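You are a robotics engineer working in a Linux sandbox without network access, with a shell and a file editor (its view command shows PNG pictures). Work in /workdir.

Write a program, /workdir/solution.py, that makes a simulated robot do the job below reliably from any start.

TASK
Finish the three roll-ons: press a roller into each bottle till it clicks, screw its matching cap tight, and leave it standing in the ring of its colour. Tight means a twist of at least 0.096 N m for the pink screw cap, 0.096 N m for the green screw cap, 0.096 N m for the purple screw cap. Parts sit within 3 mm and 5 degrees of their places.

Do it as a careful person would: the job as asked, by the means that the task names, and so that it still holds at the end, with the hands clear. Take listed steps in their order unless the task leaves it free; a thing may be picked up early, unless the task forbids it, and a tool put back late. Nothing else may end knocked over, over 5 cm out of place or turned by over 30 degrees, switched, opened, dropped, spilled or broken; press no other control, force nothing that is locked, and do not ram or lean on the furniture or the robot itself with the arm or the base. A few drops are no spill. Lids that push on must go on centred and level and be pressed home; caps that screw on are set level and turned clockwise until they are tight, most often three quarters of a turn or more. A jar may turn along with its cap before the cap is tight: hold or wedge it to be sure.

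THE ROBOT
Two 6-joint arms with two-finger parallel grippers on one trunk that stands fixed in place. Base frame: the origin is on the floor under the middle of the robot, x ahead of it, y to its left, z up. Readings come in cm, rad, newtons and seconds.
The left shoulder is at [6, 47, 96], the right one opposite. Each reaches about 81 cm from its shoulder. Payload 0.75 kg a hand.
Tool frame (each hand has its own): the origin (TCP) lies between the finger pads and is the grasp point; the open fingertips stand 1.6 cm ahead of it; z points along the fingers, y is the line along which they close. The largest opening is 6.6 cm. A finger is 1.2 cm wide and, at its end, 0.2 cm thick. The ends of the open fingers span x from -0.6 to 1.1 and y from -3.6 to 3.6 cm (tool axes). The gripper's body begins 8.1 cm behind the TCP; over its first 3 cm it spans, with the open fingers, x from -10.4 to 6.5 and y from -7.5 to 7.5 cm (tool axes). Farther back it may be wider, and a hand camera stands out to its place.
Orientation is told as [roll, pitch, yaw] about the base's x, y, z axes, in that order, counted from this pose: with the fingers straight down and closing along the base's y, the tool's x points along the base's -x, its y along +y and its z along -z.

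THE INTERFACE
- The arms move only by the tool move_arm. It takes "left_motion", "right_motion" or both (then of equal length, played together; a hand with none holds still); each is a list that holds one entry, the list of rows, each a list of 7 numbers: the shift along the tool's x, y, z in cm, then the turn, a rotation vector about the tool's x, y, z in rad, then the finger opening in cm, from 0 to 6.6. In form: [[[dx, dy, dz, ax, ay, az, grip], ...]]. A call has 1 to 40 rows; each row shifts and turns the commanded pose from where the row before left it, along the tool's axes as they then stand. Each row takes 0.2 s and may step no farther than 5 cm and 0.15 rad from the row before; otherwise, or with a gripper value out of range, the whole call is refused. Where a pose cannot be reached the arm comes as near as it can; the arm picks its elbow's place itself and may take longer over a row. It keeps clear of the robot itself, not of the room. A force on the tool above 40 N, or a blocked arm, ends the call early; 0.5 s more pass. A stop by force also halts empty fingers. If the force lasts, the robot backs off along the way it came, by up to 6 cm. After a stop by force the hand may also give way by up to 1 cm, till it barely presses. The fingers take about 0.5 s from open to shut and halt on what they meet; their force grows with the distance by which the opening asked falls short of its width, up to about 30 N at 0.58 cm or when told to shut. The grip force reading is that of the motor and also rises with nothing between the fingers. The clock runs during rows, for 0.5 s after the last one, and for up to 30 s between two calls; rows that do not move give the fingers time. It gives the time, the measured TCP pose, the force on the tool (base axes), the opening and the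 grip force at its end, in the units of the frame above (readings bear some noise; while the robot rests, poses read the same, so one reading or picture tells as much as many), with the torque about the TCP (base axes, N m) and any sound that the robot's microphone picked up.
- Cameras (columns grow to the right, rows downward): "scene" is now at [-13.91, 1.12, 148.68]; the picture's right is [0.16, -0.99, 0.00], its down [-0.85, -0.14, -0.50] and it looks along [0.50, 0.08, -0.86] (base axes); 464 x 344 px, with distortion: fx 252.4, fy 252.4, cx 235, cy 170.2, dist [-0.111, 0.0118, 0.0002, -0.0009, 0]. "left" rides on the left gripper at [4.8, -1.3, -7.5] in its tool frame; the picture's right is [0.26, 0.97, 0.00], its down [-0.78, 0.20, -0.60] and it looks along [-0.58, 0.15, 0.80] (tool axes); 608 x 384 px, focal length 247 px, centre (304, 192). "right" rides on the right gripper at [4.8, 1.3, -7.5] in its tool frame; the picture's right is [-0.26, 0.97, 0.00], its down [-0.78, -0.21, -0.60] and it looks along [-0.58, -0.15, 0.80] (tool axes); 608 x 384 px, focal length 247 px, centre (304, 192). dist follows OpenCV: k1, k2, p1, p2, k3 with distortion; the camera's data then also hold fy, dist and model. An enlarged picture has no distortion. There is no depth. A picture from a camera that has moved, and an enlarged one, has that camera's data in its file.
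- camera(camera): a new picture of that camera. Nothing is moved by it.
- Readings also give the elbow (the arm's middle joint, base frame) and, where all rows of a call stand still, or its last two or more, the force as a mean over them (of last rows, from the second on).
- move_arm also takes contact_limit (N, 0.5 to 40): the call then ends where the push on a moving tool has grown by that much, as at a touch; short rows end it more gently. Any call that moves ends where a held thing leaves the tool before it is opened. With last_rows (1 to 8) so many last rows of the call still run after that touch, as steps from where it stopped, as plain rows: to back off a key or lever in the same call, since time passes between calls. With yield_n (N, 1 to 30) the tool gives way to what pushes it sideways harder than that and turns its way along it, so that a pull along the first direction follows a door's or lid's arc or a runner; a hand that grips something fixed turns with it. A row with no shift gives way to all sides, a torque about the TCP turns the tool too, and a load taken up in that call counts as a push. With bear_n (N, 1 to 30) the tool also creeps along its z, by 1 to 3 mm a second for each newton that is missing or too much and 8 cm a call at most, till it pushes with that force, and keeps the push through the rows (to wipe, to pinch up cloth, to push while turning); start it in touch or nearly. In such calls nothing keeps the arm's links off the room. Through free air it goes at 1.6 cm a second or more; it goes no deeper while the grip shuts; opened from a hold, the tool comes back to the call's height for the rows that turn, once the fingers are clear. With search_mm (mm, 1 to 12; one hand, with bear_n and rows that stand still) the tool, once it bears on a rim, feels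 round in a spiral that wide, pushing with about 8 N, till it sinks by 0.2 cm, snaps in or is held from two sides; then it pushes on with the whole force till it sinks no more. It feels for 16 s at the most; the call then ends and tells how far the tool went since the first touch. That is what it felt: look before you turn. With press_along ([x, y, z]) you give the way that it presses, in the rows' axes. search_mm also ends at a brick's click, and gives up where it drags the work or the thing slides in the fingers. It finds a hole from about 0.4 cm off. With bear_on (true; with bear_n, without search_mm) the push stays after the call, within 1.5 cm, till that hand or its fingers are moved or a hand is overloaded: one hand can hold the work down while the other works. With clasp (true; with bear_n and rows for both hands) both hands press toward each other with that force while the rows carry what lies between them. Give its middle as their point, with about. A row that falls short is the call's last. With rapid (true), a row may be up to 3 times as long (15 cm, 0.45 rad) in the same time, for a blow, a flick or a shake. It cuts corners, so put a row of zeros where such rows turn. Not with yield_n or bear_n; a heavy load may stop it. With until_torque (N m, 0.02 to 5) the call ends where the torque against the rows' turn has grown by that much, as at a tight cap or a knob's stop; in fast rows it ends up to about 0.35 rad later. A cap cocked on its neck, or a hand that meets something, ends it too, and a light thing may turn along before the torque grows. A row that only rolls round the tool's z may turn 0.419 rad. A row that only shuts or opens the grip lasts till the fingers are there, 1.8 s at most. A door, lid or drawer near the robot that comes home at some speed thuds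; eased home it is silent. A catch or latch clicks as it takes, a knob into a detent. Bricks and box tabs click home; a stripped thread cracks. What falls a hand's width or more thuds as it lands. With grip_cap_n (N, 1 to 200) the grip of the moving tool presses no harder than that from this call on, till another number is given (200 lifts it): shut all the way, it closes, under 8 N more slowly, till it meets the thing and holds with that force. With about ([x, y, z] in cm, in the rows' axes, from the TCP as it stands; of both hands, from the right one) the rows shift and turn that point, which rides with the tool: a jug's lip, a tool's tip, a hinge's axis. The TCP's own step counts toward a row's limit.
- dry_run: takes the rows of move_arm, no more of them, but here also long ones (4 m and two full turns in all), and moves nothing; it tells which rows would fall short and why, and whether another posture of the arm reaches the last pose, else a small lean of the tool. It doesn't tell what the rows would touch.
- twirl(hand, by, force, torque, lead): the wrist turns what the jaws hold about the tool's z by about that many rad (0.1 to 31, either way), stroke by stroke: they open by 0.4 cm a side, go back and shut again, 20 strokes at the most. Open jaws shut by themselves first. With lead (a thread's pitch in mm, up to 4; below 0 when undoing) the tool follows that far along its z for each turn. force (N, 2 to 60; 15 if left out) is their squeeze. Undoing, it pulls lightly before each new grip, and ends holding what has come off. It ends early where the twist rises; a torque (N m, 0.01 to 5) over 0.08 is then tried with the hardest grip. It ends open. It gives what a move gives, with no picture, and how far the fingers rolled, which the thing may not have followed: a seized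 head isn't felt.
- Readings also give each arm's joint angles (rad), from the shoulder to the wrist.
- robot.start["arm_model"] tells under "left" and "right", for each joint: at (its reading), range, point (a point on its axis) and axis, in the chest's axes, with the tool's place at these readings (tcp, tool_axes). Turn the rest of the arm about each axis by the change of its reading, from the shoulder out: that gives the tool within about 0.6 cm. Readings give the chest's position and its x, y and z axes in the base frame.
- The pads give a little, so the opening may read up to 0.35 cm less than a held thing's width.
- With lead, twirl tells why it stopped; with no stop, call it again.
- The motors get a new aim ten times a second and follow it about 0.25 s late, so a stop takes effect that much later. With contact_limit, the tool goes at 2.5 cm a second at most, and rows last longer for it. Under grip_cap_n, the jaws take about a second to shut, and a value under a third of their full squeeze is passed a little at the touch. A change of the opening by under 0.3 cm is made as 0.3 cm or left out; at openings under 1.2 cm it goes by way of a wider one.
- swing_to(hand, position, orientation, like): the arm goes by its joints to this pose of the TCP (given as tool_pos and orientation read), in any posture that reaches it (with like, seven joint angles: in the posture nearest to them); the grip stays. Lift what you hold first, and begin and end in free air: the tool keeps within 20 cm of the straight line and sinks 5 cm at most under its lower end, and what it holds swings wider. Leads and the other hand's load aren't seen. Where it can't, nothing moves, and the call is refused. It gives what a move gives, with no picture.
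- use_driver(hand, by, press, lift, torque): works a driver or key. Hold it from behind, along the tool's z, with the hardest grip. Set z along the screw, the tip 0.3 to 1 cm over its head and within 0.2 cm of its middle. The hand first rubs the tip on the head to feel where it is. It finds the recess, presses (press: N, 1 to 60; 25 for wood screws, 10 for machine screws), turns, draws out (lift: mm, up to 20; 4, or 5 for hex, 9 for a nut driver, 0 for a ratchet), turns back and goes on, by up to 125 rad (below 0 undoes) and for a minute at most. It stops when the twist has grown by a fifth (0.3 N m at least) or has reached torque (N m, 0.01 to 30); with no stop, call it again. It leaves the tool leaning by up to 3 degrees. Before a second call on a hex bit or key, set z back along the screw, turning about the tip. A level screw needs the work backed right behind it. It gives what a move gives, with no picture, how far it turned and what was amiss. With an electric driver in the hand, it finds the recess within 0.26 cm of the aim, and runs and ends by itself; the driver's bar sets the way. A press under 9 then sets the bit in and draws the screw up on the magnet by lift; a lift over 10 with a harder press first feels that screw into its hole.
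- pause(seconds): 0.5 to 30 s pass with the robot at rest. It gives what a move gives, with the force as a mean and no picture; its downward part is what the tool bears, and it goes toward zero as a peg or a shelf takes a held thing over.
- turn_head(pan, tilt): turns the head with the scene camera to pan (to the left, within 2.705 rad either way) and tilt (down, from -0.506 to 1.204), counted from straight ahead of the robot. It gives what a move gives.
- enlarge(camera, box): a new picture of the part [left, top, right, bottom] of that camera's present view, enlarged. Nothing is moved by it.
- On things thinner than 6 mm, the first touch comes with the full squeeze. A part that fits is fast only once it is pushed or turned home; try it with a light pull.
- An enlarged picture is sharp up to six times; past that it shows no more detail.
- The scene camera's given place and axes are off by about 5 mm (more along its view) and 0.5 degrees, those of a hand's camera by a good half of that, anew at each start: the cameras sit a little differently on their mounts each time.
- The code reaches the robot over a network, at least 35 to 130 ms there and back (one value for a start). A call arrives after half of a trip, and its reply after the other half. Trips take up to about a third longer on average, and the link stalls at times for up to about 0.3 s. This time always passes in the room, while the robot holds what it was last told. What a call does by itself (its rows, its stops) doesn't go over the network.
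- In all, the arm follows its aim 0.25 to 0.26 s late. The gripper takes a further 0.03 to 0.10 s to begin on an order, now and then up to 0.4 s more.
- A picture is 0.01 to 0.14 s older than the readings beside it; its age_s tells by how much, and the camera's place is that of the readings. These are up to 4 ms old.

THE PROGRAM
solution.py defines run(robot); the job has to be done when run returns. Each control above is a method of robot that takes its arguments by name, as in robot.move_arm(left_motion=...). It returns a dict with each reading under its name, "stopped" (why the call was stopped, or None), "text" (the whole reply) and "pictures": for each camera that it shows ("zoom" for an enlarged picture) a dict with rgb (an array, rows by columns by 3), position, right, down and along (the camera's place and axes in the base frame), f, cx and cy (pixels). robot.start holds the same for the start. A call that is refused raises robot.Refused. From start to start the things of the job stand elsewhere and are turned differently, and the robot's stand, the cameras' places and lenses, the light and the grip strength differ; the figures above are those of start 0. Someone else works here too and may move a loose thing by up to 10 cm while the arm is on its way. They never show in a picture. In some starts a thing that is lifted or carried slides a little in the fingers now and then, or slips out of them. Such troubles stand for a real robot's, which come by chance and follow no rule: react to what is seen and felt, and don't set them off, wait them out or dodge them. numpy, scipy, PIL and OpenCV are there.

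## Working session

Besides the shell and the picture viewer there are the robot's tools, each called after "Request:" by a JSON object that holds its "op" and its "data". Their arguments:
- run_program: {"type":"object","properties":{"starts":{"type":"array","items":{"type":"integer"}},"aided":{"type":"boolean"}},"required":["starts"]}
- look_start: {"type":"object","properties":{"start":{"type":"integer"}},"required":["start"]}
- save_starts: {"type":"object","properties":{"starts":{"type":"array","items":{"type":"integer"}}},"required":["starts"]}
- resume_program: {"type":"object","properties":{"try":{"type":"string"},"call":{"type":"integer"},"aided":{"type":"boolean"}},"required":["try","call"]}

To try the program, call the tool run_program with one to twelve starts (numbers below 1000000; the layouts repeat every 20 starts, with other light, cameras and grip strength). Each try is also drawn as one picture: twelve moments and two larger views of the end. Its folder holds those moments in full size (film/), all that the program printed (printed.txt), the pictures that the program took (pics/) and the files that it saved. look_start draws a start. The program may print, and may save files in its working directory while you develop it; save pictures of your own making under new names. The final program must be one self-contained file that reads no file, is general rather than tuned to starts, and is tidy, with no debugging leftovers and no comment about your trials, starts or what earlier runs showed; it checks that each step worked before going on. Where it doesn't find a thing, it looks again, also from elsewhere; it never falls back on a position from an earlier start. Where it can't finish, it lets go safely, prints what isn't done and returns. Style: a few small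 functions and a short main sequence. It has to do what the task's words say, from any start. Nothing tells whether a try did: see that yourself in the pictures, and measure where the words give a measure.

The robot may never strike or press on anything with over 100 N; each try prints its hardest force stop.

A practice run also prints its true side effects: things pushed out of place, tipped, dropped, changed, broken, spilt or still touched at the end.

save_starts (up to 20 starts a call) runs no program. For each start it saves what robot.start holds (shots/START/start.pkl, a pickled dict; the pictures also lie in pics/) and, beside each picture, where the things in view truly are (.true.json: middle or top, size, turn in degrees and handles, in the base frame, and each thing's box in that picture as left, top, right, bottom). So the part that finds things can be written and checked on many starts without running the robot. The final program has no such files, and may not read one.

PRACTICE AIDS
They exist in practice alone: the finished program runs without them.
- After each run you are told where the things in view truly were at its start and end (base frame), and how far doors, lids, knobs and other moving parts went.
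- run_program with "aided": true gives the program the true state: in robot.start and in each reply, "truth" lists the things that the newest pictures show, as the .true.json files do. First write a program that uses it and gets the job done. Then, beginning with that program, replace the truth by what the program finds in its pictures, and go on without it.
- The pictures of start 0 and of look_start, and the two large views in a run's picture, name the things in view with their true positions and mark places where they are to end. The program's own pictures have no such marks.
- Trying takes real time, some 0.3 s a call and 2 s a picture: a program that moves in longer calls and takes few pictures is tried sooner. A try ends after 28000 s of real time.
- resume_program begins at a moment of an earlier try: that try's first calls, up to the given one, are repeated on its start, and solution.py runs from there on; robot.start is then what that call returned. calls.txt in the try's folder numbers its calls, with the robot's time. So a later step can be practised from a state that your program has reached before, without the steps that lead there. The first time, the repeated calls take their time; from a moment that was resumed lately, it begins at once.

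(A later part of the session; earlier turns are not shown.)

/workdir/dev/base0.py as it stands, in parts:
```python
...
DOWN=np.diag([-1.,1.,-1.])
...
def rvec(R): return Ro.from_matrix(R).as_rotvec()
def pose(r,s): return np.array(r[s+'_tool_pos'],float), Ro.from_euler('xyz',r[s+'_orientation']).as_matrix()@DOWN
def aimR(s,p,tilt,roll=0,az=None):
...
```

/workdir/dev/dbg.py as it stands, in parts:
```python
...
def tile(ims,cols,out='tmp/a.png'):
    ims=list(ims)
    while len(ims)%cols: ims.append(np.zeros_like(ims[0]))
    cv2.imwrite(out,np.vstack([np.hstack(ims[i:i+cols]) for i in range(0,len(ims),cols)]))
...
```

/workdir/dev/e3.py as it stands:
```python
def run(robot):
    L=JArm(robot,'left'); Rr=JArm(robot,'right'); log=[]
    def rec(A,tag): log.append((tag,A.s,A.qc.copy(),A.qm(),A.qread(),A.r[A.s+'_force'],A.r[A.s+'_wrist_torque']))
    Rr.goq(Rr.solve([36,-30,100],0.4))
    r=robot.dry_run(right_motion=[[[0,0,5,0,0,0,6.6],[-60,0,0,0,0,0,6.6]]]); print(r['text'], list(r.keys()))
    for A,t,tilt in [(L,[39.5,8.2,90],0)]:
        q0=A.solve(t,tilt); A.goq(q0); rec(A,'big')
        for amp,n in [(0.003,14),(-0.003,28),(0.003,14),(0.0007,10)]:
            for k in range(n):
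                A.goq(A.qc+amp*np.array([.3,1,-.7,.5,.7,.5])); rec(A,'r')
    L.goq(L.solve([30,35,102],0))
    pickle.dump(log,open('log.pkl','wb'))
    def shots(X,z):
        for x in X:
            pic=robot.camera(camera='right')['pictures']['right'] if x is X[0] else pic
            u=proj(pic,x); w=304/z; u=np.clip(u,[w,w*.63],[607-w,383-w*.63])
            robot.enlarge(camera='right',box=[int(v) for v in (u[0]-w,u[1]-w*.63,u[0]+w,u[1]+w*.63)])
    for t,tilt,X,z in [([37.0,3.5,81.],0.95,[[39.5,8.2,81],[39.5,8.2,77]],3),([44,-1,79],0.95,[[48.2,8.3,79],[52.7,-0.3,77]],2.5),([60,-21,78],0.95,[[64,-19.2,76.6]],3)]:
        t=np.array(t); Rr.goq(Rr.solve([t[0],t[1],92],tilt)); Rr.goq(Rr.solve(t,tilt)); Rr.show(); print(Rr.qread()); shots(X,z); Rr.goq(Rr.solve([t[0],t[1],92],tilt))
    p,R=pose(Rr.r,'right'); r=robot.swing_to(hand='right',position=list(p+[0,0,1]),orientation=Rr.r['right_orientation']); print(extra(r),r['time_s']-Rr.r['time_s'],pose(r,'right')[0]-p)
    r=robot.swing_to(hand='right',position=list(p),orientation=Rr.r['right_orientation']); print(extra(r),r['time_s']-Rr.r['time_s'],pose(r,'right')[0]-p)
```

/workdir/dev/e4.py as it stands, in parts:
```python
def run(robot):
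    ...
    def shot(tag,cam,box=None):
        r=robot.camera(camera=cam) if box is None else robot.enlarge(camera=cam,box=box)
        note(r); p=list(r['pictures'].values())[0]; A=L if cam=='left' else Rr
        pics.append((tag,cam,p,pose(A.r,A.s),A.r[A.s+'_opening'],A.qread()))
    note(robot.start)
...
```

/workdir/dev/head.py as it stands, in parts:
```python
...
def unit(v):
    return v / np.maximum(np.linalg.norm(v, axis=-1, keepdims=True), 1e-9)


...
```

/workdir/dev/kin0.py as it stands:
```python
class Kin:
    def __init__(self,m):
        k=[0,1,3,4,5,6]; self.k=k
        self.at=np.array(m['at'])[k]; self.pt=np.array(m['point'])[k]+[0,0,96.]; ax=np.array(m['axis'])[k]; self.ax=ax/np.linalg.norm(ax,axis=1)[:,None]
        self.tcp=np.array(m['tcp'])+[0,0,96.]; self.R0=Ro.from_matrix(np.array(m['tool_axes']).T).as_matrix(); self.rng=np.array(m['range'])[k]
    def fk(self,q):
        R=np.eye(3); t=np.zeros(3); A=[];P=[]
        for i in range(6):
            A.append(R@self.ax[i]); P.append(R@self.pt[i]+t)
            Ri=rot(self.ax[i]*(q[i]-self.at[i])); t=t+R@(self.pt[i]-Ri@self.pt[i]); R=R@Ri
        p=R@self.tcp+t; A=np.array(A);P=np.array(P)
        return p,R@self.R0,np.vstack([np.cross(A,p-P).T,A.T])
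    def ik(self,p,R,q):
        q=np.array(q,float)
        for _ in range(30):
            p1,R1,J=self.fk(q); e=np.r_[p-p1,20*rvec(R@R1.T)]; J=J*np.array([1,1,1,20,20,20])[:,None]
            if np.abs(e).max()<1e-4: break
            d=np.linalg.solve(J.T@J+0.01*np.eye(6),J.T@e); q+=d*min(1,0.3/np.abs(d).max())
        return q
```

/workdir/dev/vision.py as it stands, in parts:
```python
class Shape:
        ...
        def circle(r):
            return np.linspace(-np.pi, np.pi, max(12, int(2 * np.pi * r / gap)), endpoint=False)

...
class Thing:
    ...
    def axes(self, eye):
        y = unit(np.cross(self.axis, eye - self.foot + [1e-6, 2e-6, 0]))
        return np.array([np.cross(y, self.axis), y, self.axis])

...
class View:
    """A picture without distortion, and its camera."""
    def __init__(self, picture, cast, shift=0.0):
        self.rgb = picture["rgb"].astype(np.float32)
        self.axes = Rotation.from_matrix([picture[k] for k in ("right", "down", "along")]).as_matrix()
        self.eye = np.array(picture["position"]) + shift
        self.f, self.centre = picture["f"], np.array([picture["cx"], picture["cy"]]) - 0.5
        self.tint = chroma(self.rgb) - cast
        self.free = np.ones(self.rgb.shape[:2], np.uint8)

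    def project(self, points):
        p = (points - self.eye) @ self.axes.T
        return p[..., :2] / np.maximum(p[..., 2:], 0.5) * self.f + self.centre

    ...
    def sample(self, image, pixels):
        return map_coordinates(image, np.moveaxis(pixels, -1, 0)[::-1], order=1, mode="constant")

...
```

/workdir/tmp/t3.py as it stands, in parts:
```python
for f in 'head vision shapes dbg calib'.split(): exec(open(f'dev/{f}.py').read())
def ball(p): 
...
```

View /workdir/tmp/a.png

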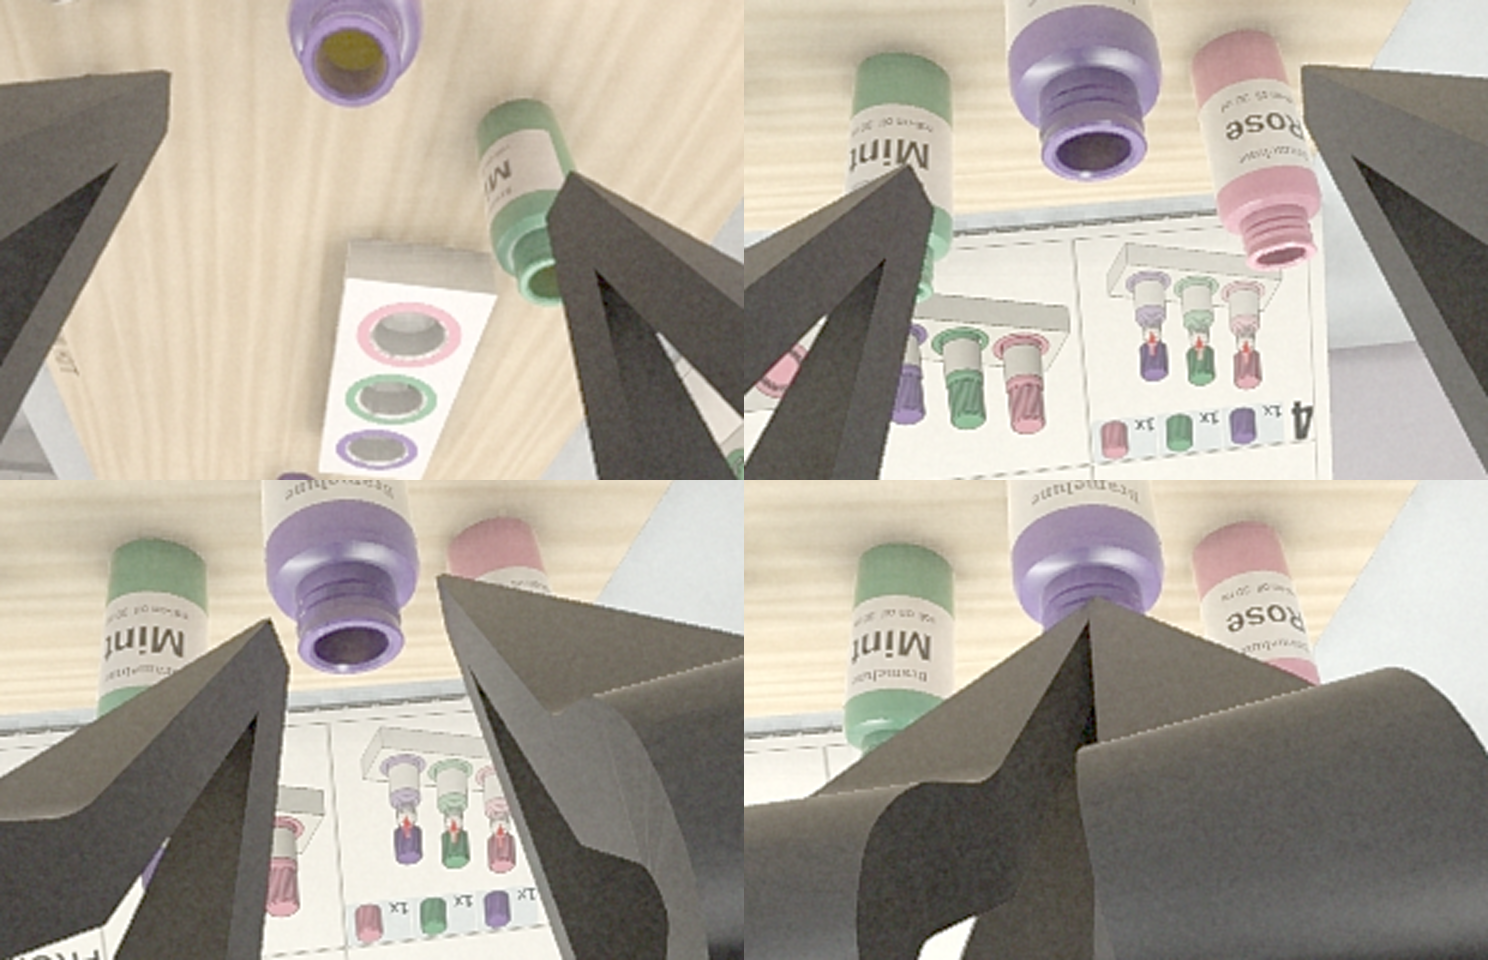

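```bash
cd /workdir; cat > tmp/f2.py <<'E'
for f in 'head vision shapes dbg calib'.split(): exec(open(f'dev/{f}.py').read())
from scipy.optimize import least_squares
def pose(r,s): return np.array(r[s+'_tool_pos'],float), Rotation.from_euler('xyz',r[s+'_orientation']).as_matrix()@DOWN
obs=[]
for s in range(20):
    st=pickle.load(open(f'shots/{s}/start.pkl','rb'))
    for side in ('left','right'): obs.append(((s,side,0),st['pictures'][side],pose(st,side),st[side+'_opening']))
for s in SS:
    T,P=pk(s)
    for i in (2,4,6,8,10,12): obs.append(((s,P[i][1],i),P[i][2],P[i][3],P[i][4]))
def local(pic,tool):
    p,R=tool; d=dict(pic); d['position']=R.T@(np.array(pic['position'])-p)
    for k in ('right','down','along'): d[k]=R.T@np.array(pic[k])
    return View(d,0)
obs=[(k,local(p,t),g) for k,p,t,g in obs]
for k,v,g in obs[:6]: print(k,v.eye,v.f,g)
def lines(par,g):
    xa,xb,t0,x1,x2,t2,y1=par
    C=np.array([[x2,t2,-.5],[xb,t0,1.6],[xb,0,1.6],[xa,0,1.6],[x1,y1,-1.5]])
    out=[]
    for s in (1,-1):
        for i,n in ((0,14),(2,6),(3,14)):
            t=np.linspace(.15,.9,n)[:,None]; a,b=(C[i:i+2]+[0,g/2,0])*[1,s,1]
            out.append(np.c_[a+(b-a)*t,a+(b-a)*(t+.01),np.full(n,s)])
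    return np.vstack(out)
def geo(v,par,g,sh):
    L=lines(par,g); u=v.project(L[:,:3]-sh); n=unit(v.project(L[:,3:6]-sh)-u)[:,::-1]*[1,-1]*-L[:,6:]
    return u,n
def brute(v,par,g):
    L=lines(par,g); u,n=geo(v,par,g,0); im=np.minimum(v.rgb.max(2),130); best=np.zeros(3)
    grid=np.mgrid[-1:1:11j,-1:1:11j,-1:1:11j].reshape(3,-1).T
    for span,band in ((.8,5),(.25,2.5),(.08,1.2),(.03,1.)):
        S=best+grid*span; U=v.project(L[:,:3]-S[:,None])
        sc=sum(v.sample(im,U+b*n)-v.sample(im,U-b*n) for b in (band,band/2)).mean(1)/2; best=S[sc.argmax()]
    return best,sc.max()
par=np.array([-.6,.6,.1,-1.1,1.1,1.3,0])
for it in range(3):
    data=[]
    for k,v,g in obs:
        sh,sc=brute(v,par,g); u,n=geo(v,par,g,sh)
        st=np.arange(-8,8.01,.25); pr=v.sample(v.rgb.max(2),u[:,None]+n[:,None]*st[:,None]); d=gaussian_filter1d(pr,3,order=1)
        E=u+n*st[d.argmax(1)][:,None]; data.append((k,v,g,sh,E,(d.max(1)>3)*1.,sc))
    keys=sorted({k[:2] for k,*_ in data}); x0=np.r_[par,np.concatenate([np.mean([d[3] for d in data if d[0][:2]==kk],0) for kk in keys])]
    def res(x):
        r=[]
        for k,v,g,sh,E,w,sc in data:
            u,n=geo(v,x[:7],g,x[7+3*keys.index(k[:2]):][:3]); r.append(((E-u)*n).sum(1)*w)
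        return np.concatenate(r+[x[7:]/.3,[(x[0]+.6)*300,(x[1]-.6)*3]])
    f=least_squares(res,x0,loss='soft_l1',f_scale=.5,max_nfev=8); par=f.x[:7]; S=f.x[7:].reshape(-1,3)
    print(par.round(3),np.median(abs(f.fun)),'mean',S[0::2].mean(0),S[1::2].mean(0),'sd',S.std(0))
for d in data[:10]+data[40:]: print(d[0],d[3],S[keys.index(d[0][:2])],round(d[6]))
ims=[]
for k,v,g,sh,E,w,sc in data[:4]+data[40:46:2]+data[45:46]:
    im=cv2.resize(v.rgb[80:280,100:500,::-1].astype(np.uint8),None,fx=2,fy=2,interpolation=cv2.INTER_CUBIC)
    for a in (geo(v,par,g,sh)[0]-[100,80]+.5)*2-.5: cv2.circle(im,tuple((a*16).astype(int)),18,(0,0,255),-1,cv2.LINE_AA,4)
    ims.append(im)
tile(ims,2)
E
time python tmp/f2.py
```

```text
(0, 'left', 0) [ 4.84 -1.21 -7.46] 247.4 6.6
(0, 'right', 0) [ 4.76  1.31 -7.48] 247.4 6.6
(1, 'left', 0) [ 4.76 -1.32 -7.47] 247.4 6.6
(1, 'right', 0) [ 4.89  1.19 -7.49] 247.4 6.6
(2, 'left', 0) [ 4.91 -1.28 -7.46] 247.4 6.6
(2, 'right', 0) [ 4.82  1.37 -7.52] 247.4 6.6
[-0.56  0.55  0.32 -1.66  0.94  1.35  0.31] 0.49133127040249286 mean [-0.38  0.06  0.35] [-0.35  0.    0.29] sd [0.22 0.17 0.29]
[-0.76  0.19  0.33 -1.9   0.61  1.24  0.32] 0.37379124033868855 mean [-0.63  0.05  0.03] [-0.6   0.01 -0.01] sd [0.22 0.17 0.29]
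[-0.7   0.24  0.34 -1.84  0.67  1.24  0.32] 0.34979387936650796 mean [-0.56  0.02 -0.04] [-0.55  0.01 -0.02] sd [0.21 0.16 0.27]
(0, 'left', 0) [-0.79  0.22  0.36] [-0.72  0.22  0.25] 58
(0, 'right', 0) [-0.71 -0.02  0.51] [-0.66 -0.02  0.48] 72
(1, 'left', 0) [-0.6   0.07  0.35] [-0.51  0.02  0.22] 63
(1, 'right', 0) [-0.75  0.14  0.09] [-0.67  0.06  0.09] 59
(2, 'left', 0) [-0.72 -0.04 -0.18] [-0.65 -0.05 -0.28] 65
(2, 'right', 0) [-0.46 -0.05 -0.14] [-0.41 -0.05 -0.15] 76
(3, 'left', 0) [-0.68 -0.16  0.15] [-0.6  -0.17  0.07] 82
(3, 'right', 0) [-0.76  0.09 -0.12] [-0.68  0.05 -0.15] 66
(4, 'left', 0) [-0.41 -0.15 -0.23] [-0.34 -0.16 -0.33] 62
(4, 'right', 0) [-0.41 -0.01 -0.32] [-0.36 -0.01 -0.33] 71
(1, 'left', 2) [-0.57  0.03  0.27] [-0.51  0.02  0.22] 55
(1, 'left', 4) [-0.56  0.01  0.26] [-0.51  0.02  0.22] 60
(1, 'right', 6) [-0.68  0.09  0.14] [-0.67  0.06  0.09] 55
(1, 'right', 8) [-0.72  0.06  0.13] [-0.67  0.06  0.09] 57
(1, 'right', 10) [-0.77  0.05  0.13] [-0.67  0.06  0.09] 58
(1, 'right', 12) [-0.75  0.    0.25] [-0.67  0.06  0.09] 56
(3, 'left', 2) [-0.65 -0.17  0.07] [-0.6  -0.17  0.07] 66
(3, 'left', 4) [-0.66 -0.18  0.08] [-0.6  -0.17  0.07] 69
(3, 'right', 6) [-0.74  0.06 -0.15] [-0.68  0.05 -0.15] 65
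(3, 'right', 8) [-0.76  0.03 -0.13] [-0.68  0.05 -0.15] 60
(3, 'right', 10) [-0.73  0.01 -0.1 ] [-0.68  0.05 -0.15] 64
(3, 'right', 12) [-0.71  0.03 -0.19] [-0.68  0.05 -0.15] 60
(6, 'left', 2) [-0.51 -0.14 -0.31] [-0.46 -0.15 -0.37] 49
(6, 'left', 4) [-0.54 -0.17 -0.31] [-0.46 -0.15 -0.37] 59
(6, 'right', 6) [-0.4  -0.26 -0.38] [-0.36 -0.24 -0.46] 56
(6, 'right', 8) [-0.42 -0.27 -0.4 ] [-0.36 -0.24 -0.46] 54
(6, 'right', 10) [-0.43 -0.25 -0.4 ] [-0.36 -0.24 -0.46] 48
(6, 'right', 12) [-0.42 -0.24 -0.25] [-0.36 -0.24 -0.46] 48
(9, 'left', 2) [-0.4  -0.19 -0.01] [-0.33 -0.19 -0.05] 58
(9, 'left', 4) [-0.39 -0.21 -0.01] [-0.33 -0.19 -0.05] 59
(9, 'right', 6) [-0.66 -0.04 -0.  ] [-0.61 -0.04 -0.07] 59
(9, 'right', 8) [-0.68 -0.03  0.04] [-0.61 -0.04 -0.07] 53
(9, 'right', 10) [-0.73 -0.09 -0.01] [-0.61 -0.04 -0.07] 50
(9, 'right', 12) [-0.71 -0.1   0.14] [-0.61 -0.04 -0.07] 53
(12, 'left', 2) [-0.45  0.04  0.27] [-0.39  0.03  0.22] 56
(12, 'left', 4) [-0.42  0.01  0.27] [-0.39  0.03  0.22] 64
(12, 'right', 6) [-0.62  0.34  0.15] [-0.56  0.33  0.09] 57
(12, 'right', 8) [-0.62  0.3   0.18] [-0.56  0.33  0.09] 52
(12, 'right', 10) [-0.61  0.29  0.08] [-0.56  0.33  0.09] 48
(12, 'right', 12) [-0.64  0.29  0.32] [-0.56  0.33  0.09] 49
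(14, 'left', 2) [-0.62  0.18  0.06] [-0.53  0.14 -0.05] 38
(14, 'left', 4) [-0.61  0.14  0.02] [-0.53  0.14 -0.05] 49
(14, 'right', 6) [-0.34 -0.09 -0.16] [-0.32 -0.04 -0.24] 54
(14, 'right', 8) [-0.38 -0.04 -0.2 ] [-0.32 -0.04 -0.24] 53
(14, 'right', 10) [-0.38 -0.03 -0.22] [-0.32 -0.04 -0.24] 44
(14, 'right', 12) [-0.41 -0.02 -0.06] [-0.32 -0.04 -0.24] 51
(15, 'left', 2) [-0.48  0.07 -0.5 ] [-0.42  0.07 -0.57] 53
(15, 'left', 4) [-0.56  0.06 -0.61] [-0.42  0.07 -0.57] 50
(15, 'right', 6) [-0.66  0.09  0.35] [-0.62  0.09  0.33] 62
(15, 'right', 8) [-0.69  0.08  0.41] [-0.62  0.09  0.33] 56
(15, 'right', 10) [-0.72  0.04  0.36] [-0.62  0.09  0.33] 59
(15, 'right', 12) [-0.73  0.08  0.51] [-0.62  0.09  0.33] 50
(17, 'left', 2) [-0.69  0.03 -0.44] [-0.61  0.03 -0.47] 51
(17, 'left', 4) [-0.67  0.06 -0.47] [-0.61  0.03 -0.47] 55
(17, 'right', 6) [-0.53  0.19 -0.01] [-0.53  0.26  0.  ] 60
(17, 'right', 8) [-0.59  0.26  0.04] [-0.53  0.26  0.  ] 51
(17, 'right', 10) [-0.65  0.26  0.02] [-0.53  0.26  0.  ] 48
(17, 'right', 12) [-0.7   0.24  0.44] [-0.53  0.26  0.  ] 37
real	0m51.916s
user	0m54.770s
sys	0m0.719s
```

View /workdir/tmp/a.png

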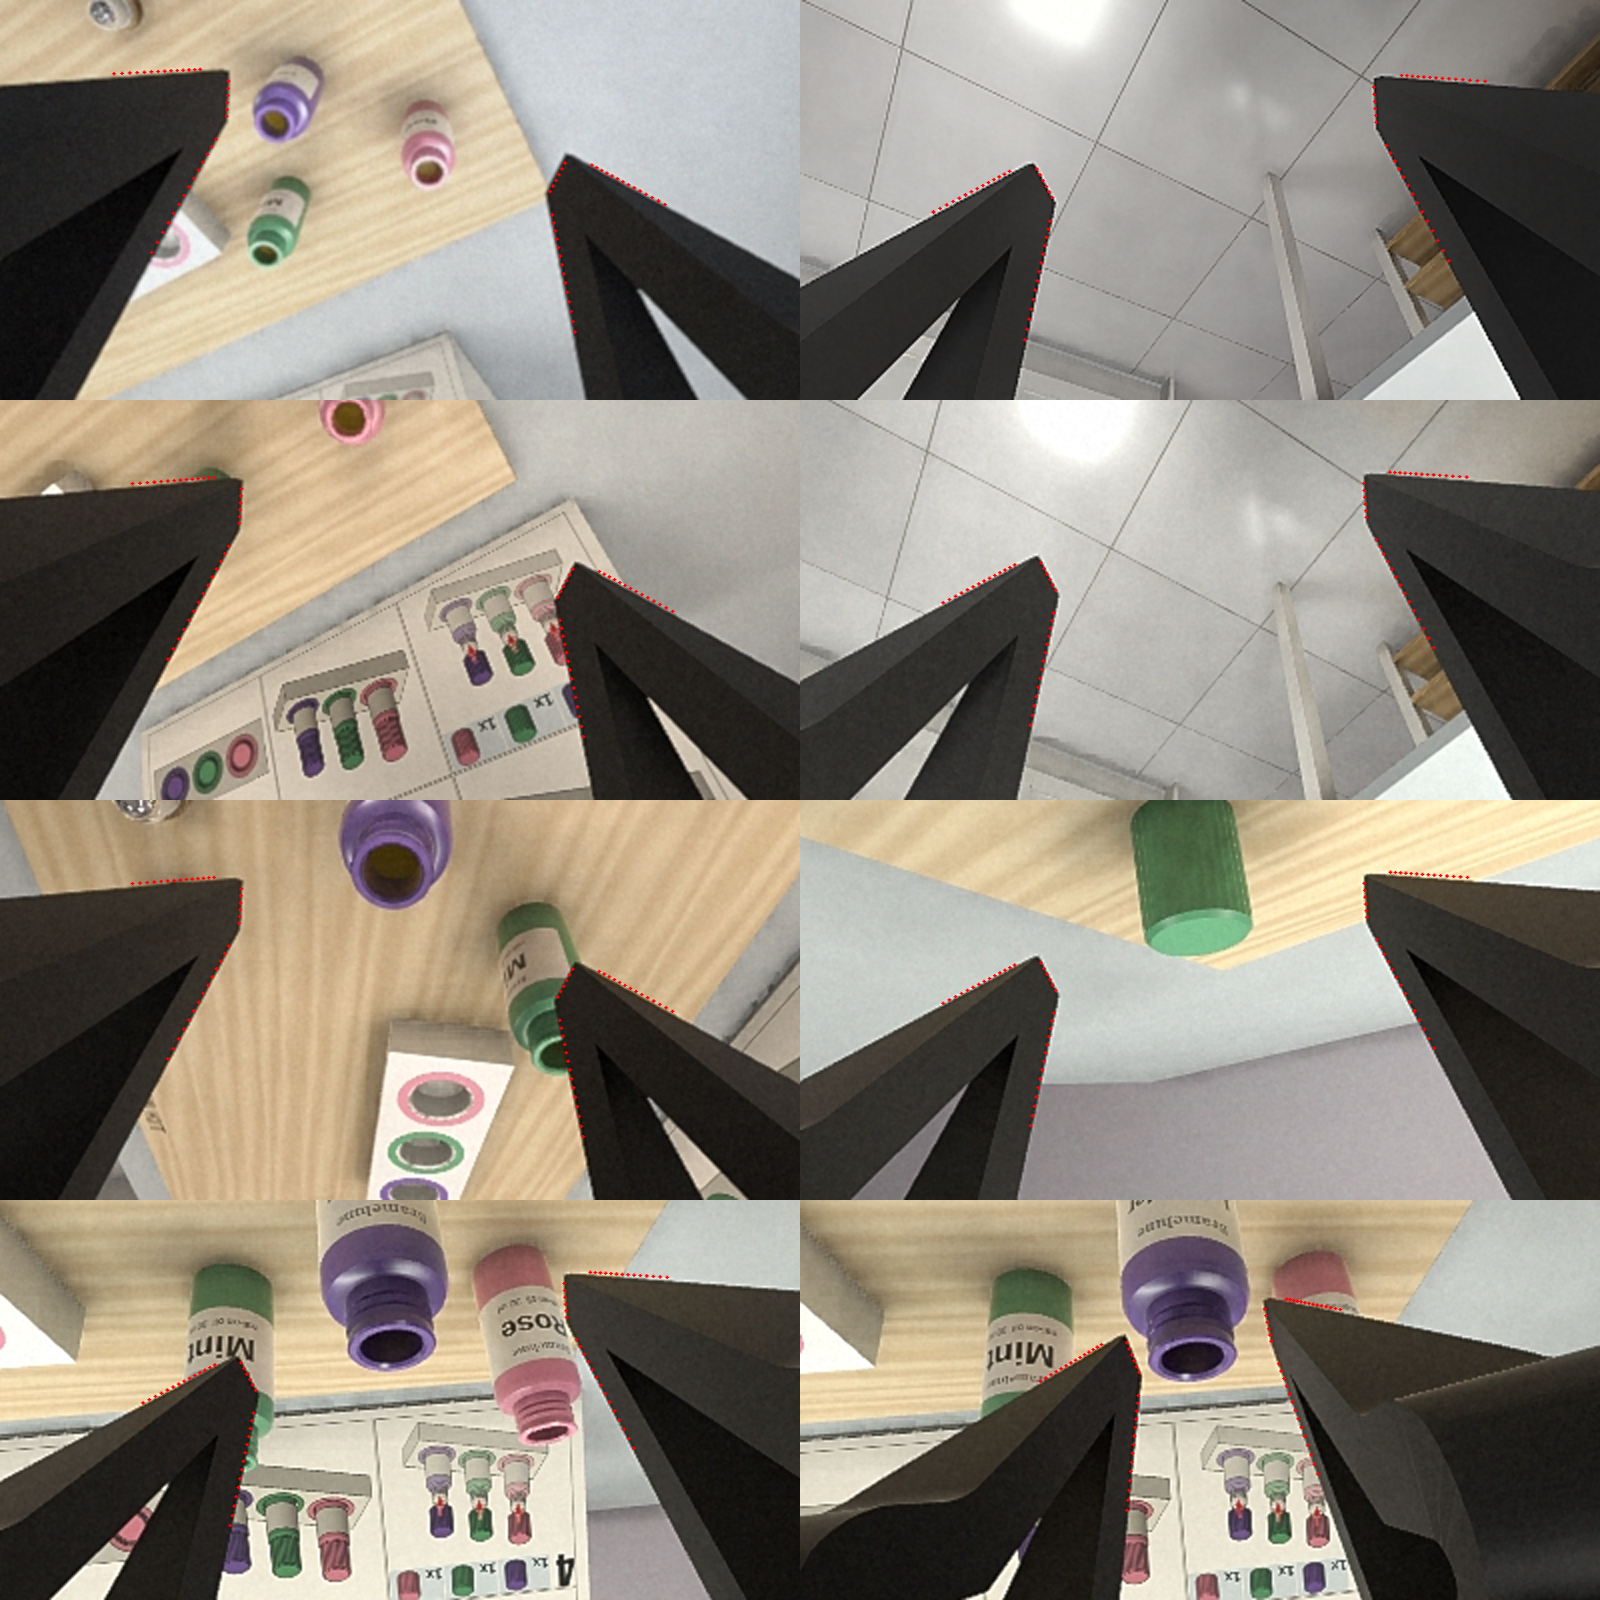

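```bash
cd /workdir; python - <<'E'
s=open('tmp/f2.py').read()
s=s.replace("par=np.array([-.6,.6,.1,-1.1,1.1,1.3,0])","par=np.array([-.13,.8,.15,-1.2,1.2,1.3,0])")
s=s.replace("for k,v,g in obs[:6]: print(k,v.eye,v.f,g)","for k,v,g in obs[2:4]+obs[40:46]: print(k,v.eye.round(3).tolist(),v.axes[2].round(4).tolist(),v.f,g)")
s=s.replace("[x[7:]/.3,[(x[0]+.6)*300,(x[1]-.6)*3]]","[x[7:].reshape(-1,3).mean(0)*30,[x[6]*3]]").replace("loss='soft_l1',f_scale=.5,max_nfev=8","loss='soft_l1',f_scale=.5,max_nfev=25")
s=s.replace("r.append(((E-u)*n).sum(1)*w)","r.append(((E-u)*n).sum(1)*w*.3)").replace("d=gaussian_filter1d(pr,3,order=1)","d=gaussian_filter1d(pr,3,order=1)*np.exp(-.5*(st/6)**2)").replace("np.minimum(v.rgb.max(2),130)","v.rgb.max(2)")
s=s.replace("data[:10]+data[40:]","data[40:70]").replace("for it in range(3)","for it in range(2)")
open('tmp/f2.py','w').write(s)
E
time python tmp/f2.py
```

```text
(1, 'left', 0) [4.76, -1.317, -7.466] [-0.5767, 0.1534, 0.8024] 247.4 6.6
(1, 'right', 0) [4.887, 1.19, -7.489] [-0.5765, -0.1507, 0.8031] 247.4 6.6
(1, 'left', 2) [4.739, -1.258, -7.393] [-0.5767, 0.1523, 0.8026] 247.4 6.6
(1, 'left', 4) [4.736, -1.255, -7.379] [-0.5778, 0.1532, 0.8017] 247.4 6.6
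(1, 'right', 6) [4.841, 1.253, -7.509] [-0.579, -0.1519, 0.801] 247.4 6.6
(1, 'right', 8) [4.871, 1.29, -7.509] [-0.5781, -0.1523, 0.8016] 247.4 6.6
(1, 'right', 10) [4.915, 1.295, -7.516] [-0.5773, -0.1521, 0.8023] 247.4 6.6
(1, 'right', 12) [4.874, 1.339, -7.521] [-0.5781, -0.1525, 0.8016] 247.4 2.79
[-0.14  0.8   0.33 -1.25  1.24  1.21  0.3 ] 0.10882757331352293 mean [-0.02  0.05  0.02] [ 0.02  0.01 -0.02] sd [0.22 0.17 0.29]
[-0.14  0.81  0.31 -1.26  1.24  1.22  0.31] 0.10826994730395569 mean [-0.02  0.05  0.02] [ 0.02  0.01 -0.02] sd [0.23 0.17 0.3 ]
(1, 'left', 2) [0.05 0.02 0.22] [0.05 0.03 0.23] 95
(1, 'left', 4) [0.07 0.01 0.21] [0.05 0.03 0.23] 88
(1, 'right', 6) [-0.06  0.09  0.1 ] [-0.1   0.07  0.08] 127
(1, 'right', 8) [-0.1   0.06  0.11] [-0.1   0.07  0.08] 119
(1, 'right', 10) [-0.15  0.05  0.11] [-0.1   0.07  0.08] 112
(1, 'right', 12) [-0.11  0.01  0.16] [-0.1   0.07  0.08] 115
(3, 'left', 2) [-0.02 -0.17  0.05] [-0.04 -0.17  0.07] 131
(3, 'left', 4) [-0.03 -0.18  0.06] [-0.04 -0.17  0.07] 89
(3, 'right', 6) [-0.12  0.07 -0.17] [-0.12  0.05 -0.15] 111
(3, 'right', 8) [-0.14  0.03 -0.14] [-0.12  0.05 -0.15] 110
(3, 'right', 10) [-0.11  0.02 -0.12] [-0.12  0.05 -0.15] 99
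(3, 'right', 12) [-0.09  0.03 -0.22] [-0.12  0.05 -0.15] 95
(6, 'left', 2) [ 0.12 -0.15 -0.36] [ 0.11 -0.14 -0.36] 86
(6, 'left', 4) [ 0.09 -0.17 -0.38] [ 0.11 -0.14 -0.36] 82
(6, 'right', 6) [ 0.22 -0.26 -0.46] [ 0.21 -0.24 -0.46] 112
(6, 'right', 8) [ 0.19 -0.26 -0.47] [ 0.21 -0.24 -0.46] 110
(6, 'right', 10) [ 0.19 -0.25 -0.45] [ 0.21 -0.24 -0.46] 87
(6, 'right', 12) [ 0.25 -0.22 -0.46] [ 0.21 -0.24 -0.46] 86
(9, 'left', 2) [ 0.22 -0.19 -0.06] [ 0.24 -0.17 -0.05] 94
(9, 'left', 4) [ 0.23 -0.21 -0.04] [ 0.24 -0.17 -0.05] 77
(9, 'right', 6) [-0.03 -0.04 -0.07] [-0.05 -0.05 -0.07] 83
(9, 'right', 8) [-0.06 -0.03 -0.04] [-0.05 -0.05 -0.07] 90
(9, 'right', 10) [-0.12 -0.09 -0.04] [-0.05 -0.05 -0.07] 65
(9, 'right', 12) [-0.04 -0.09 -0.02] [-0.05 -0.05 -0.07] 70
(12, 'left', 2) [0.18 0.04 0.22] [0.18 0.03 0.21] 75
(12, 'left', 4) [0.21 0.01 0.22] [0.18 0.03 0.21] 80
(12, 'right', 6) [-0.01  0.34  0.1 ] [0.01 0.33 0.09] 89
(12, 'right', 8) [0.   0.3  0.13] [0.01 0.33 0.09] 91
(12, 'right', 10) [0.01 0.29 0.05] [0.01 0.33 0.09] 70
(12, 'right', 12) [0.02 0.3  0.19] [0.01 0.33 0.09] 75
real	0m43.452s
user	0m45.166s
sys	0m0.588s
```

```bash
cd /workdir; cat tmp/id.py; python tmp/id.py | tail -40; cat dev/e3.py | head -60; ls runs/005_start0 | head
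```

```text
exec(open('dev/base0.py').read()); exec(open('dev/kin0.py').read())
import sys
am,st,log=pickle.load(open(sys.argv[1],'rb'))
K={s:Kin(am[s]) for s in am}
np.set_printoptions(precision=3)
D=[]
for i,(tag,s,p,R,r) in enumerate(log):
    k=K[s]; q=np.array(r[s+'_joint angles'])[k.k]; pm,Rm=pose(r,s)
    pf,Rf,J=k.fk(q); qm=k.ik(pm,Rm,q); qc=k.ik(p,R,q)
    J=J*np.array([.01,.01,.01,1,1,1])[:,None]
    tau=J.T@np.r_[r[s+'_force'],r[s+'_wrist_torque']]
    D.append((s,q,qm,qc,tau,pm-pf))
    if i%49<16: print(tag,s[0],'fkerr',np.round(pm-pf,2),'dq',np.round(1000*(qc-qm)).astype(int),'tau',np.round(tau,2), np.round(q,2) if i%49==0 else '')
for a,b in [(0,49),(49,98),(98,147)]:
    e=np.array([d[3]-d[2] for d in D[a:b]]); t=np.array([d[4] for d in D[a:b]])
    for j in range(6):
        c=np.polyfit(e[:,j],t[:,j],1); print(a,j,'k',c.round(2),'res',np.std(t[:,j]-np.polyval(c,e[:,j])).round(3),'range',np.percentile(e[:,j],[3,15,50,85,97]).round(4))
def run(robot):
    L=JArm(robot,'left'); Rr=JArm(robot,'right'); log=[]
    def rec(A,tag): log.append((tag,A.s,A.qc.copy(),A.qm(),A.qread(),A.r[A.s+'_force'],A.r[A.s+'_wrist_torque']))
    Rr.goq(Rr.solve([36,-30,100],0.4))
    r=robot.dry_run(right_motion=[[[0,0,5,0,0,0,6.6],[-60,0,0,0,0,0,6.6]]]); print(r['text'], list(r.keys()))
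    for A,t,tilt in [(L,[39.5,8.2,90],0)]:
        q0=A.solve(t,tilt); A.goq(q0); rec(A,'big')
        for amp,n in [(0.003,14),(-0.003,28),(0.003,14),(0.0007,10)]:
            for k in range(n):
                A.goq(A.qc+amp*np.array([.3,1,-.7,.5,.7,.5])); rec(A,'r')
    L.goq(L.solve([30,35,102],0))
    pickle.dump(log,open('log.pkl','wb'))
    def shots(X,z):
        for x in X:
            pic=robot.camera(camera='right')['pictures']['right'] if x is X[0] else pic
            u=proj(pic,x); w=304/z; u=np.clip(u,[w,w*.63],[607-w,383-w*.63])
            robot.enlarge(camera='right',box=[int(v) for v in (u[0]-w,u[1]-w*.63,u[0]+w,u[1]+w*.63)])
    for t,tilt,X,z in [([37.0,3.5,81.],0.95,[[39.5,8.2,81],[39.5,8.2,77]],3),([44,-1,79],0.95,[[48.2,8.3,79],[52.7,-0.3,77]],2.5),([60,-21,78],0.95,[[64,-19.2,76.6]],3)]:
        t=np.array(t); Rr.goq(Rr.solve([t[0],t[1],92],tilt)); Rr.goq(Rr.solve(t,tilt)); Rr.show(); print(Rr.qread()); shots(X,z); Rr.goq(Rr.solve([t[0],t[1],92],tilt))
    p,R=pose(Rr.r,'right'); r=robot.swing_to(hand='right',position=list(p+[0,0,1]),orientation=Rr.r['right_orientation']); print(extra(r),r['time_s']-Rr.r['time_s'],pose(r,'right')[0]-p)
    r=robot.swing_to(hand='right',position=list(p),orientation=Rr.r['right_orientation']); print(extra(r),r['time_s']-Rr.r['time_s'],pose(r,'right')[0]-p)
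calls.txt
film
film.png
log.pkl
pics
printed.txt
solution.pyTraceback (most recent call last):
  File "/workdir/tmp/id.py", line 3, in <module>
    am,st,log=pickle.load(open(sys.argv[1],'rb'))
                               ~~~~~~~~^^^
IndexError: list index out of range
```

```bash
cd /workdir; python tmp/id.py runs/003_start0/log.pkl | tail -18; cat > tmp/id2.py <<'E'
import pickle,numpy as np
np.set_printoptions(precision=1,suppress=True,linewidth=200)
log=pickle.load(open('runs/005_start0/log.pkl','rb'))
for l in log[::2]: print(l[0],((l[2]-log[0][2])*1000).round(0),((l[3]-log[0][2])*1000).round(1),np.array(l[5]))
E
python tmp/id2.py
```

```text
big [0. 0. 0. 0. 0. 0.] [  3.3 -10.8   1.5   0.   14.3   6.8] [-5.1  5.2  0.4]
r [ 2.  6. -4.  3.  4.  3.] [ 2.6 -5.2 -1.5  0.   8.7  4.2] [-3.9  5.3  0.5]
r [ 4. 12. -8.  6.  8.  6.] [ 2.9 -0.8 -4.8  5.2  7.5  5.3] [-3.5  4.  -0.3]
r [  5.  18. -13.   9.  13.   9.] [ 3.1  6.1 -9.3  7.3 13.2  5.1] [-3.7  5.1  0.4]
r [  7.  24. -17.  12.  17.  12.] [  4.4  14.3 -14.1  11.4  18.8   3.4] [-6.   6.3 -1. ]
r [  9.  30. -21.  15.  21.  15.] [  6.5  20.8 -17.6  12.7  22.6  12.4] [-4.7  7.   0.1]
r [ 11.  36. -25.  18.  25.  18.] [  8.6  23.6 -20.2  12.8  24.3  14.4] [-2.9  4.3  0.3]
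r [ 13.  42. -29.  21.  29.  21.] [ 10.7  31.1 -29.6  15.   31.2  16.1] [-2.7  5.1  1.1]
r [ 11.  36. -25.  18.  25.  18.] [ 10.9  32.4 -31.5  15.   31.9  16.3] [-0.2  2.   0.4]
r [  9.  30. -21.  15.  21.  15.] [ 10.9  32.5 -31.3  15.   31.6  16.3] [-2.3  0.6 -0.3]
r [  7.  24. -17.  12.  17.  12.] [  9.3  33.5 -21.8  15.   20.1  16.6] [ 1.  -1.2 -0.3]
r [  5.  18. -13.   9.  13.   9.] [  6.8  31.3 -18.2  14.7  16.8   7.1] [ 2.4 -4.1 -0.2]
r [ 4. 12. -8.  6.  8.  6.] [  7.   31.2 -16.8   5.4  15.6   7.4] [ 3.8 -5.2  0.3]
r [ 2.  6. -4.  3.  4.  3.] [  5.9  31.3 -10.1   2.3   7.8   7. ] [ 1.6 -1.9 -2.3]
r [ 0.  0.  0.  0.  0. -0.] [ 3.1 30.3 -4.6  2.3  4.2  6.2] [ 6.4 -7.8 -0.9]
r [-2. -6.  4. -3. -4. -3.] [ 0.5 29.1 -4.1 -3.2  1.  -4.1] [ 6.1 -6.6 -0.1]
r [ -4. -12.   8.  -6.  -8.  -6.] [-0.4 26.9 -3.3 -4.3  2.4 -4.8] [ 1.5 -2.3 -3.3]
r [ -5. -18.  13.  -9. -13.  -9.] [-2.6 14.7  6.4 -5.3 -9.2 -6.7] [ 5.7 -6.9 -1. ]
r [ -7. -24.  17. -12. -17. -12.] [ -4.3  11.7   6.5 -11.5  -9.4  -8.9] [ 4.9 -5.2 -0.8]
r [ -9. -30.  21. -15. -21. -15.] [ -5.6   6.4   9.8 -15.5 -14.4 -14.1] [ 5.6 -6.9 -0.4]
r [-11. -36.  25. -18. -25. -18.] [ -9.   -6.5  25.4 -16.4 -30.2 -17.1] [ 5.5 -6.6 -1.1]
r [-13. -42.  29. -21. -29. -21.] [-11.8  -9.1  26.5 -21.5 -26.9 -21.5] [ 5.4 -6.6 -1.3]
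r [-11. -36.  25. -18. -25. -18.] [-12.   -8.7  25.2 -21.5 -26.9 -21.7] [ 7.  -6.7 -0.6]
r [ -9. -30.  21. -15. -21. -15.] [-12.3 -10.2  27.6 -12.3 -24.7 -23.5] [ 0.5  2.2 -3.1]
r [ -7. -24.  17. -12. -17. -12.] [ -9.7  -9.3  22.2 -10.3 -18.1 -14.5] [-2.5  2.4 -2.6]
r [ -5. -18.  13.  -9. -13.  -9.] [ -6.2 -11.1  22.4 -11.3 -15.4 -10.8] [-2.6  2.8 -2.1]
r [ -4. -12.   8.  -6.  -8.  -6.] [ -4.3 -11.2  13.2  -7.2  -9.   -9. ] [-3.5  4.5 -1.9]
r [-2. -6.  4. -3. -4. -3.] [ -3.7 -10.5  11.3  -7.2  -7.8  -8.3] [-1.9  1.3  0. ]
r [ 0.  0.  0.  0.  0. -0.] [-1.8 -9.6  5.2 -2.  -0.6 -2.7] [-2.6  1.9  0.2]
r [ 0.  1. -1.  1.  1.  1.] [-2.1 -6.6  2.4  0.   1.2 -3.6] [-4.3  6.4 -1.7]
r [ 1.  3. -2.  1.  2.  1.] [-2.  -5.8  1.   0.   1.9 -3.5] [-3.8  5.5 -0.3]
r [ 1.  4. -3.  2.  3.  2.] [-1.5 -4.  -0.5  0.   2.5 -4.9] [-5.7  6.2  0.2]
r [ 2.  6. -4.  3.  4.  3.] [ 0.3 -3.1 -2.7  0.   3.9 -3.2] [-2.3  3.2  0.1]
r [ 2.  7. -5.  4.  5.  3.] [ 0.8 -2.7 -2.1  0.   2.8 -4.6] [-5.1  6.9 -1.4]Traceback (most recent call last):
  File "/workdir/tmp/id.py", line 3, in <module>
    am,st,log=pickle.load(open(sys.argv[1],'rb'))
                          ~~~~^^^^^^^^^^^^^^^^^^
FileNotFoundError: [Errno 2] No such file or directory: 'runs/003_start0/log.pkl'
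```

```bash
cd /workdir; ls runs/*/*.pkl | head -20; for f in runs/002_start0/log.pkl runs/004_start0/log.pkl; do [ -f $f ] && python tmp/id.py $f | tail -18; done
```

```text
runs/004_start0/log.pkl
runs/005_start0/log.pkl
runs/006_start1/pics.pkl
runs/006_start12/pics.pkl
runs/006_start14/pics.pkl
runs/006_start15/pics.pkl
runs/006_start17/pics.pkl
runs/006_start3/pics.pkl
runs/006_start6/pics.pkl
runs/006_start9/pics.pkl
0 0 k [-34.58   0.08] res 0.296 range [-0.003 -0.001  0.002  0.005  0.006]
0 1 k [5.5  0.06] res 0.71 range [-0.035 -0.034 -0.004  0.009  0.014]
0 2 k [-178.57    0.5 ] res 1.048 range [-0.009 -0.005  0.005  0.014  0.017]
0 3 k [5.74 0.01] res 0.103 range [-0.009 -0.005 -0.003  0.     0.003]
0 4 k [119.35   0.4 ] res 1.079 range [-0.016 -0.011 -0.005 -0.     0.005]
0 5 k [-1.52  0.  ] res 0.023 range [-0.004 -0.001  0.004  0.009  0.012]
49 0 k [-16.24  -0.32] res 0.303 range [-0.022 -0.021 -0.018 -0.013 -0.011]
49 1 k [ 8.16 -0.07] res 0.915 range [0.005 0.009 0.05  0.099 0.135]
49 2 k [-4.18 -0.51] res 2.102 range [-0.332 -0.216 -0.124 -0.09  -0.006]
49 3 k [ 1.6  -0.05] res 0.11 range [0.021 0.024 0.028 0.031 0.033]
49 4 k [ 2.43 -0.22] res 1.66 range [0.022 0.067 0.086 0.13  0.189]
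49 5 k [-0.19 -0.  ] res 0.024 range [-0.026 -0.021 -0.017 -0.006  0.005]
98 0 k [-36.31  -0.11] res 0.368 range [-0.006 -0.004 -0.001  0.001  0.003]
98 1 k [-16.6    0.25] res 0.61 range [-0.045 -0.042 -0.025 -0.005  0.   ]
98 2 k [-150.89   -0.44] res 0.761 range [-0.021 -0.015 -0.008  0.005  0.009]
98 3 k [ 0.41 -0.02] res 0.03 range [0.024 0.032 0.044 0.063 0.074]
98 4 k [37.47  0.23] res 0.785 range [-0.01  -0.008 -0.002  0.003  0.008]
98 5 k [0.57 0.02] res 0.027 range [-0.059 -0.051 -0.03  -0.017 -0.007]
```

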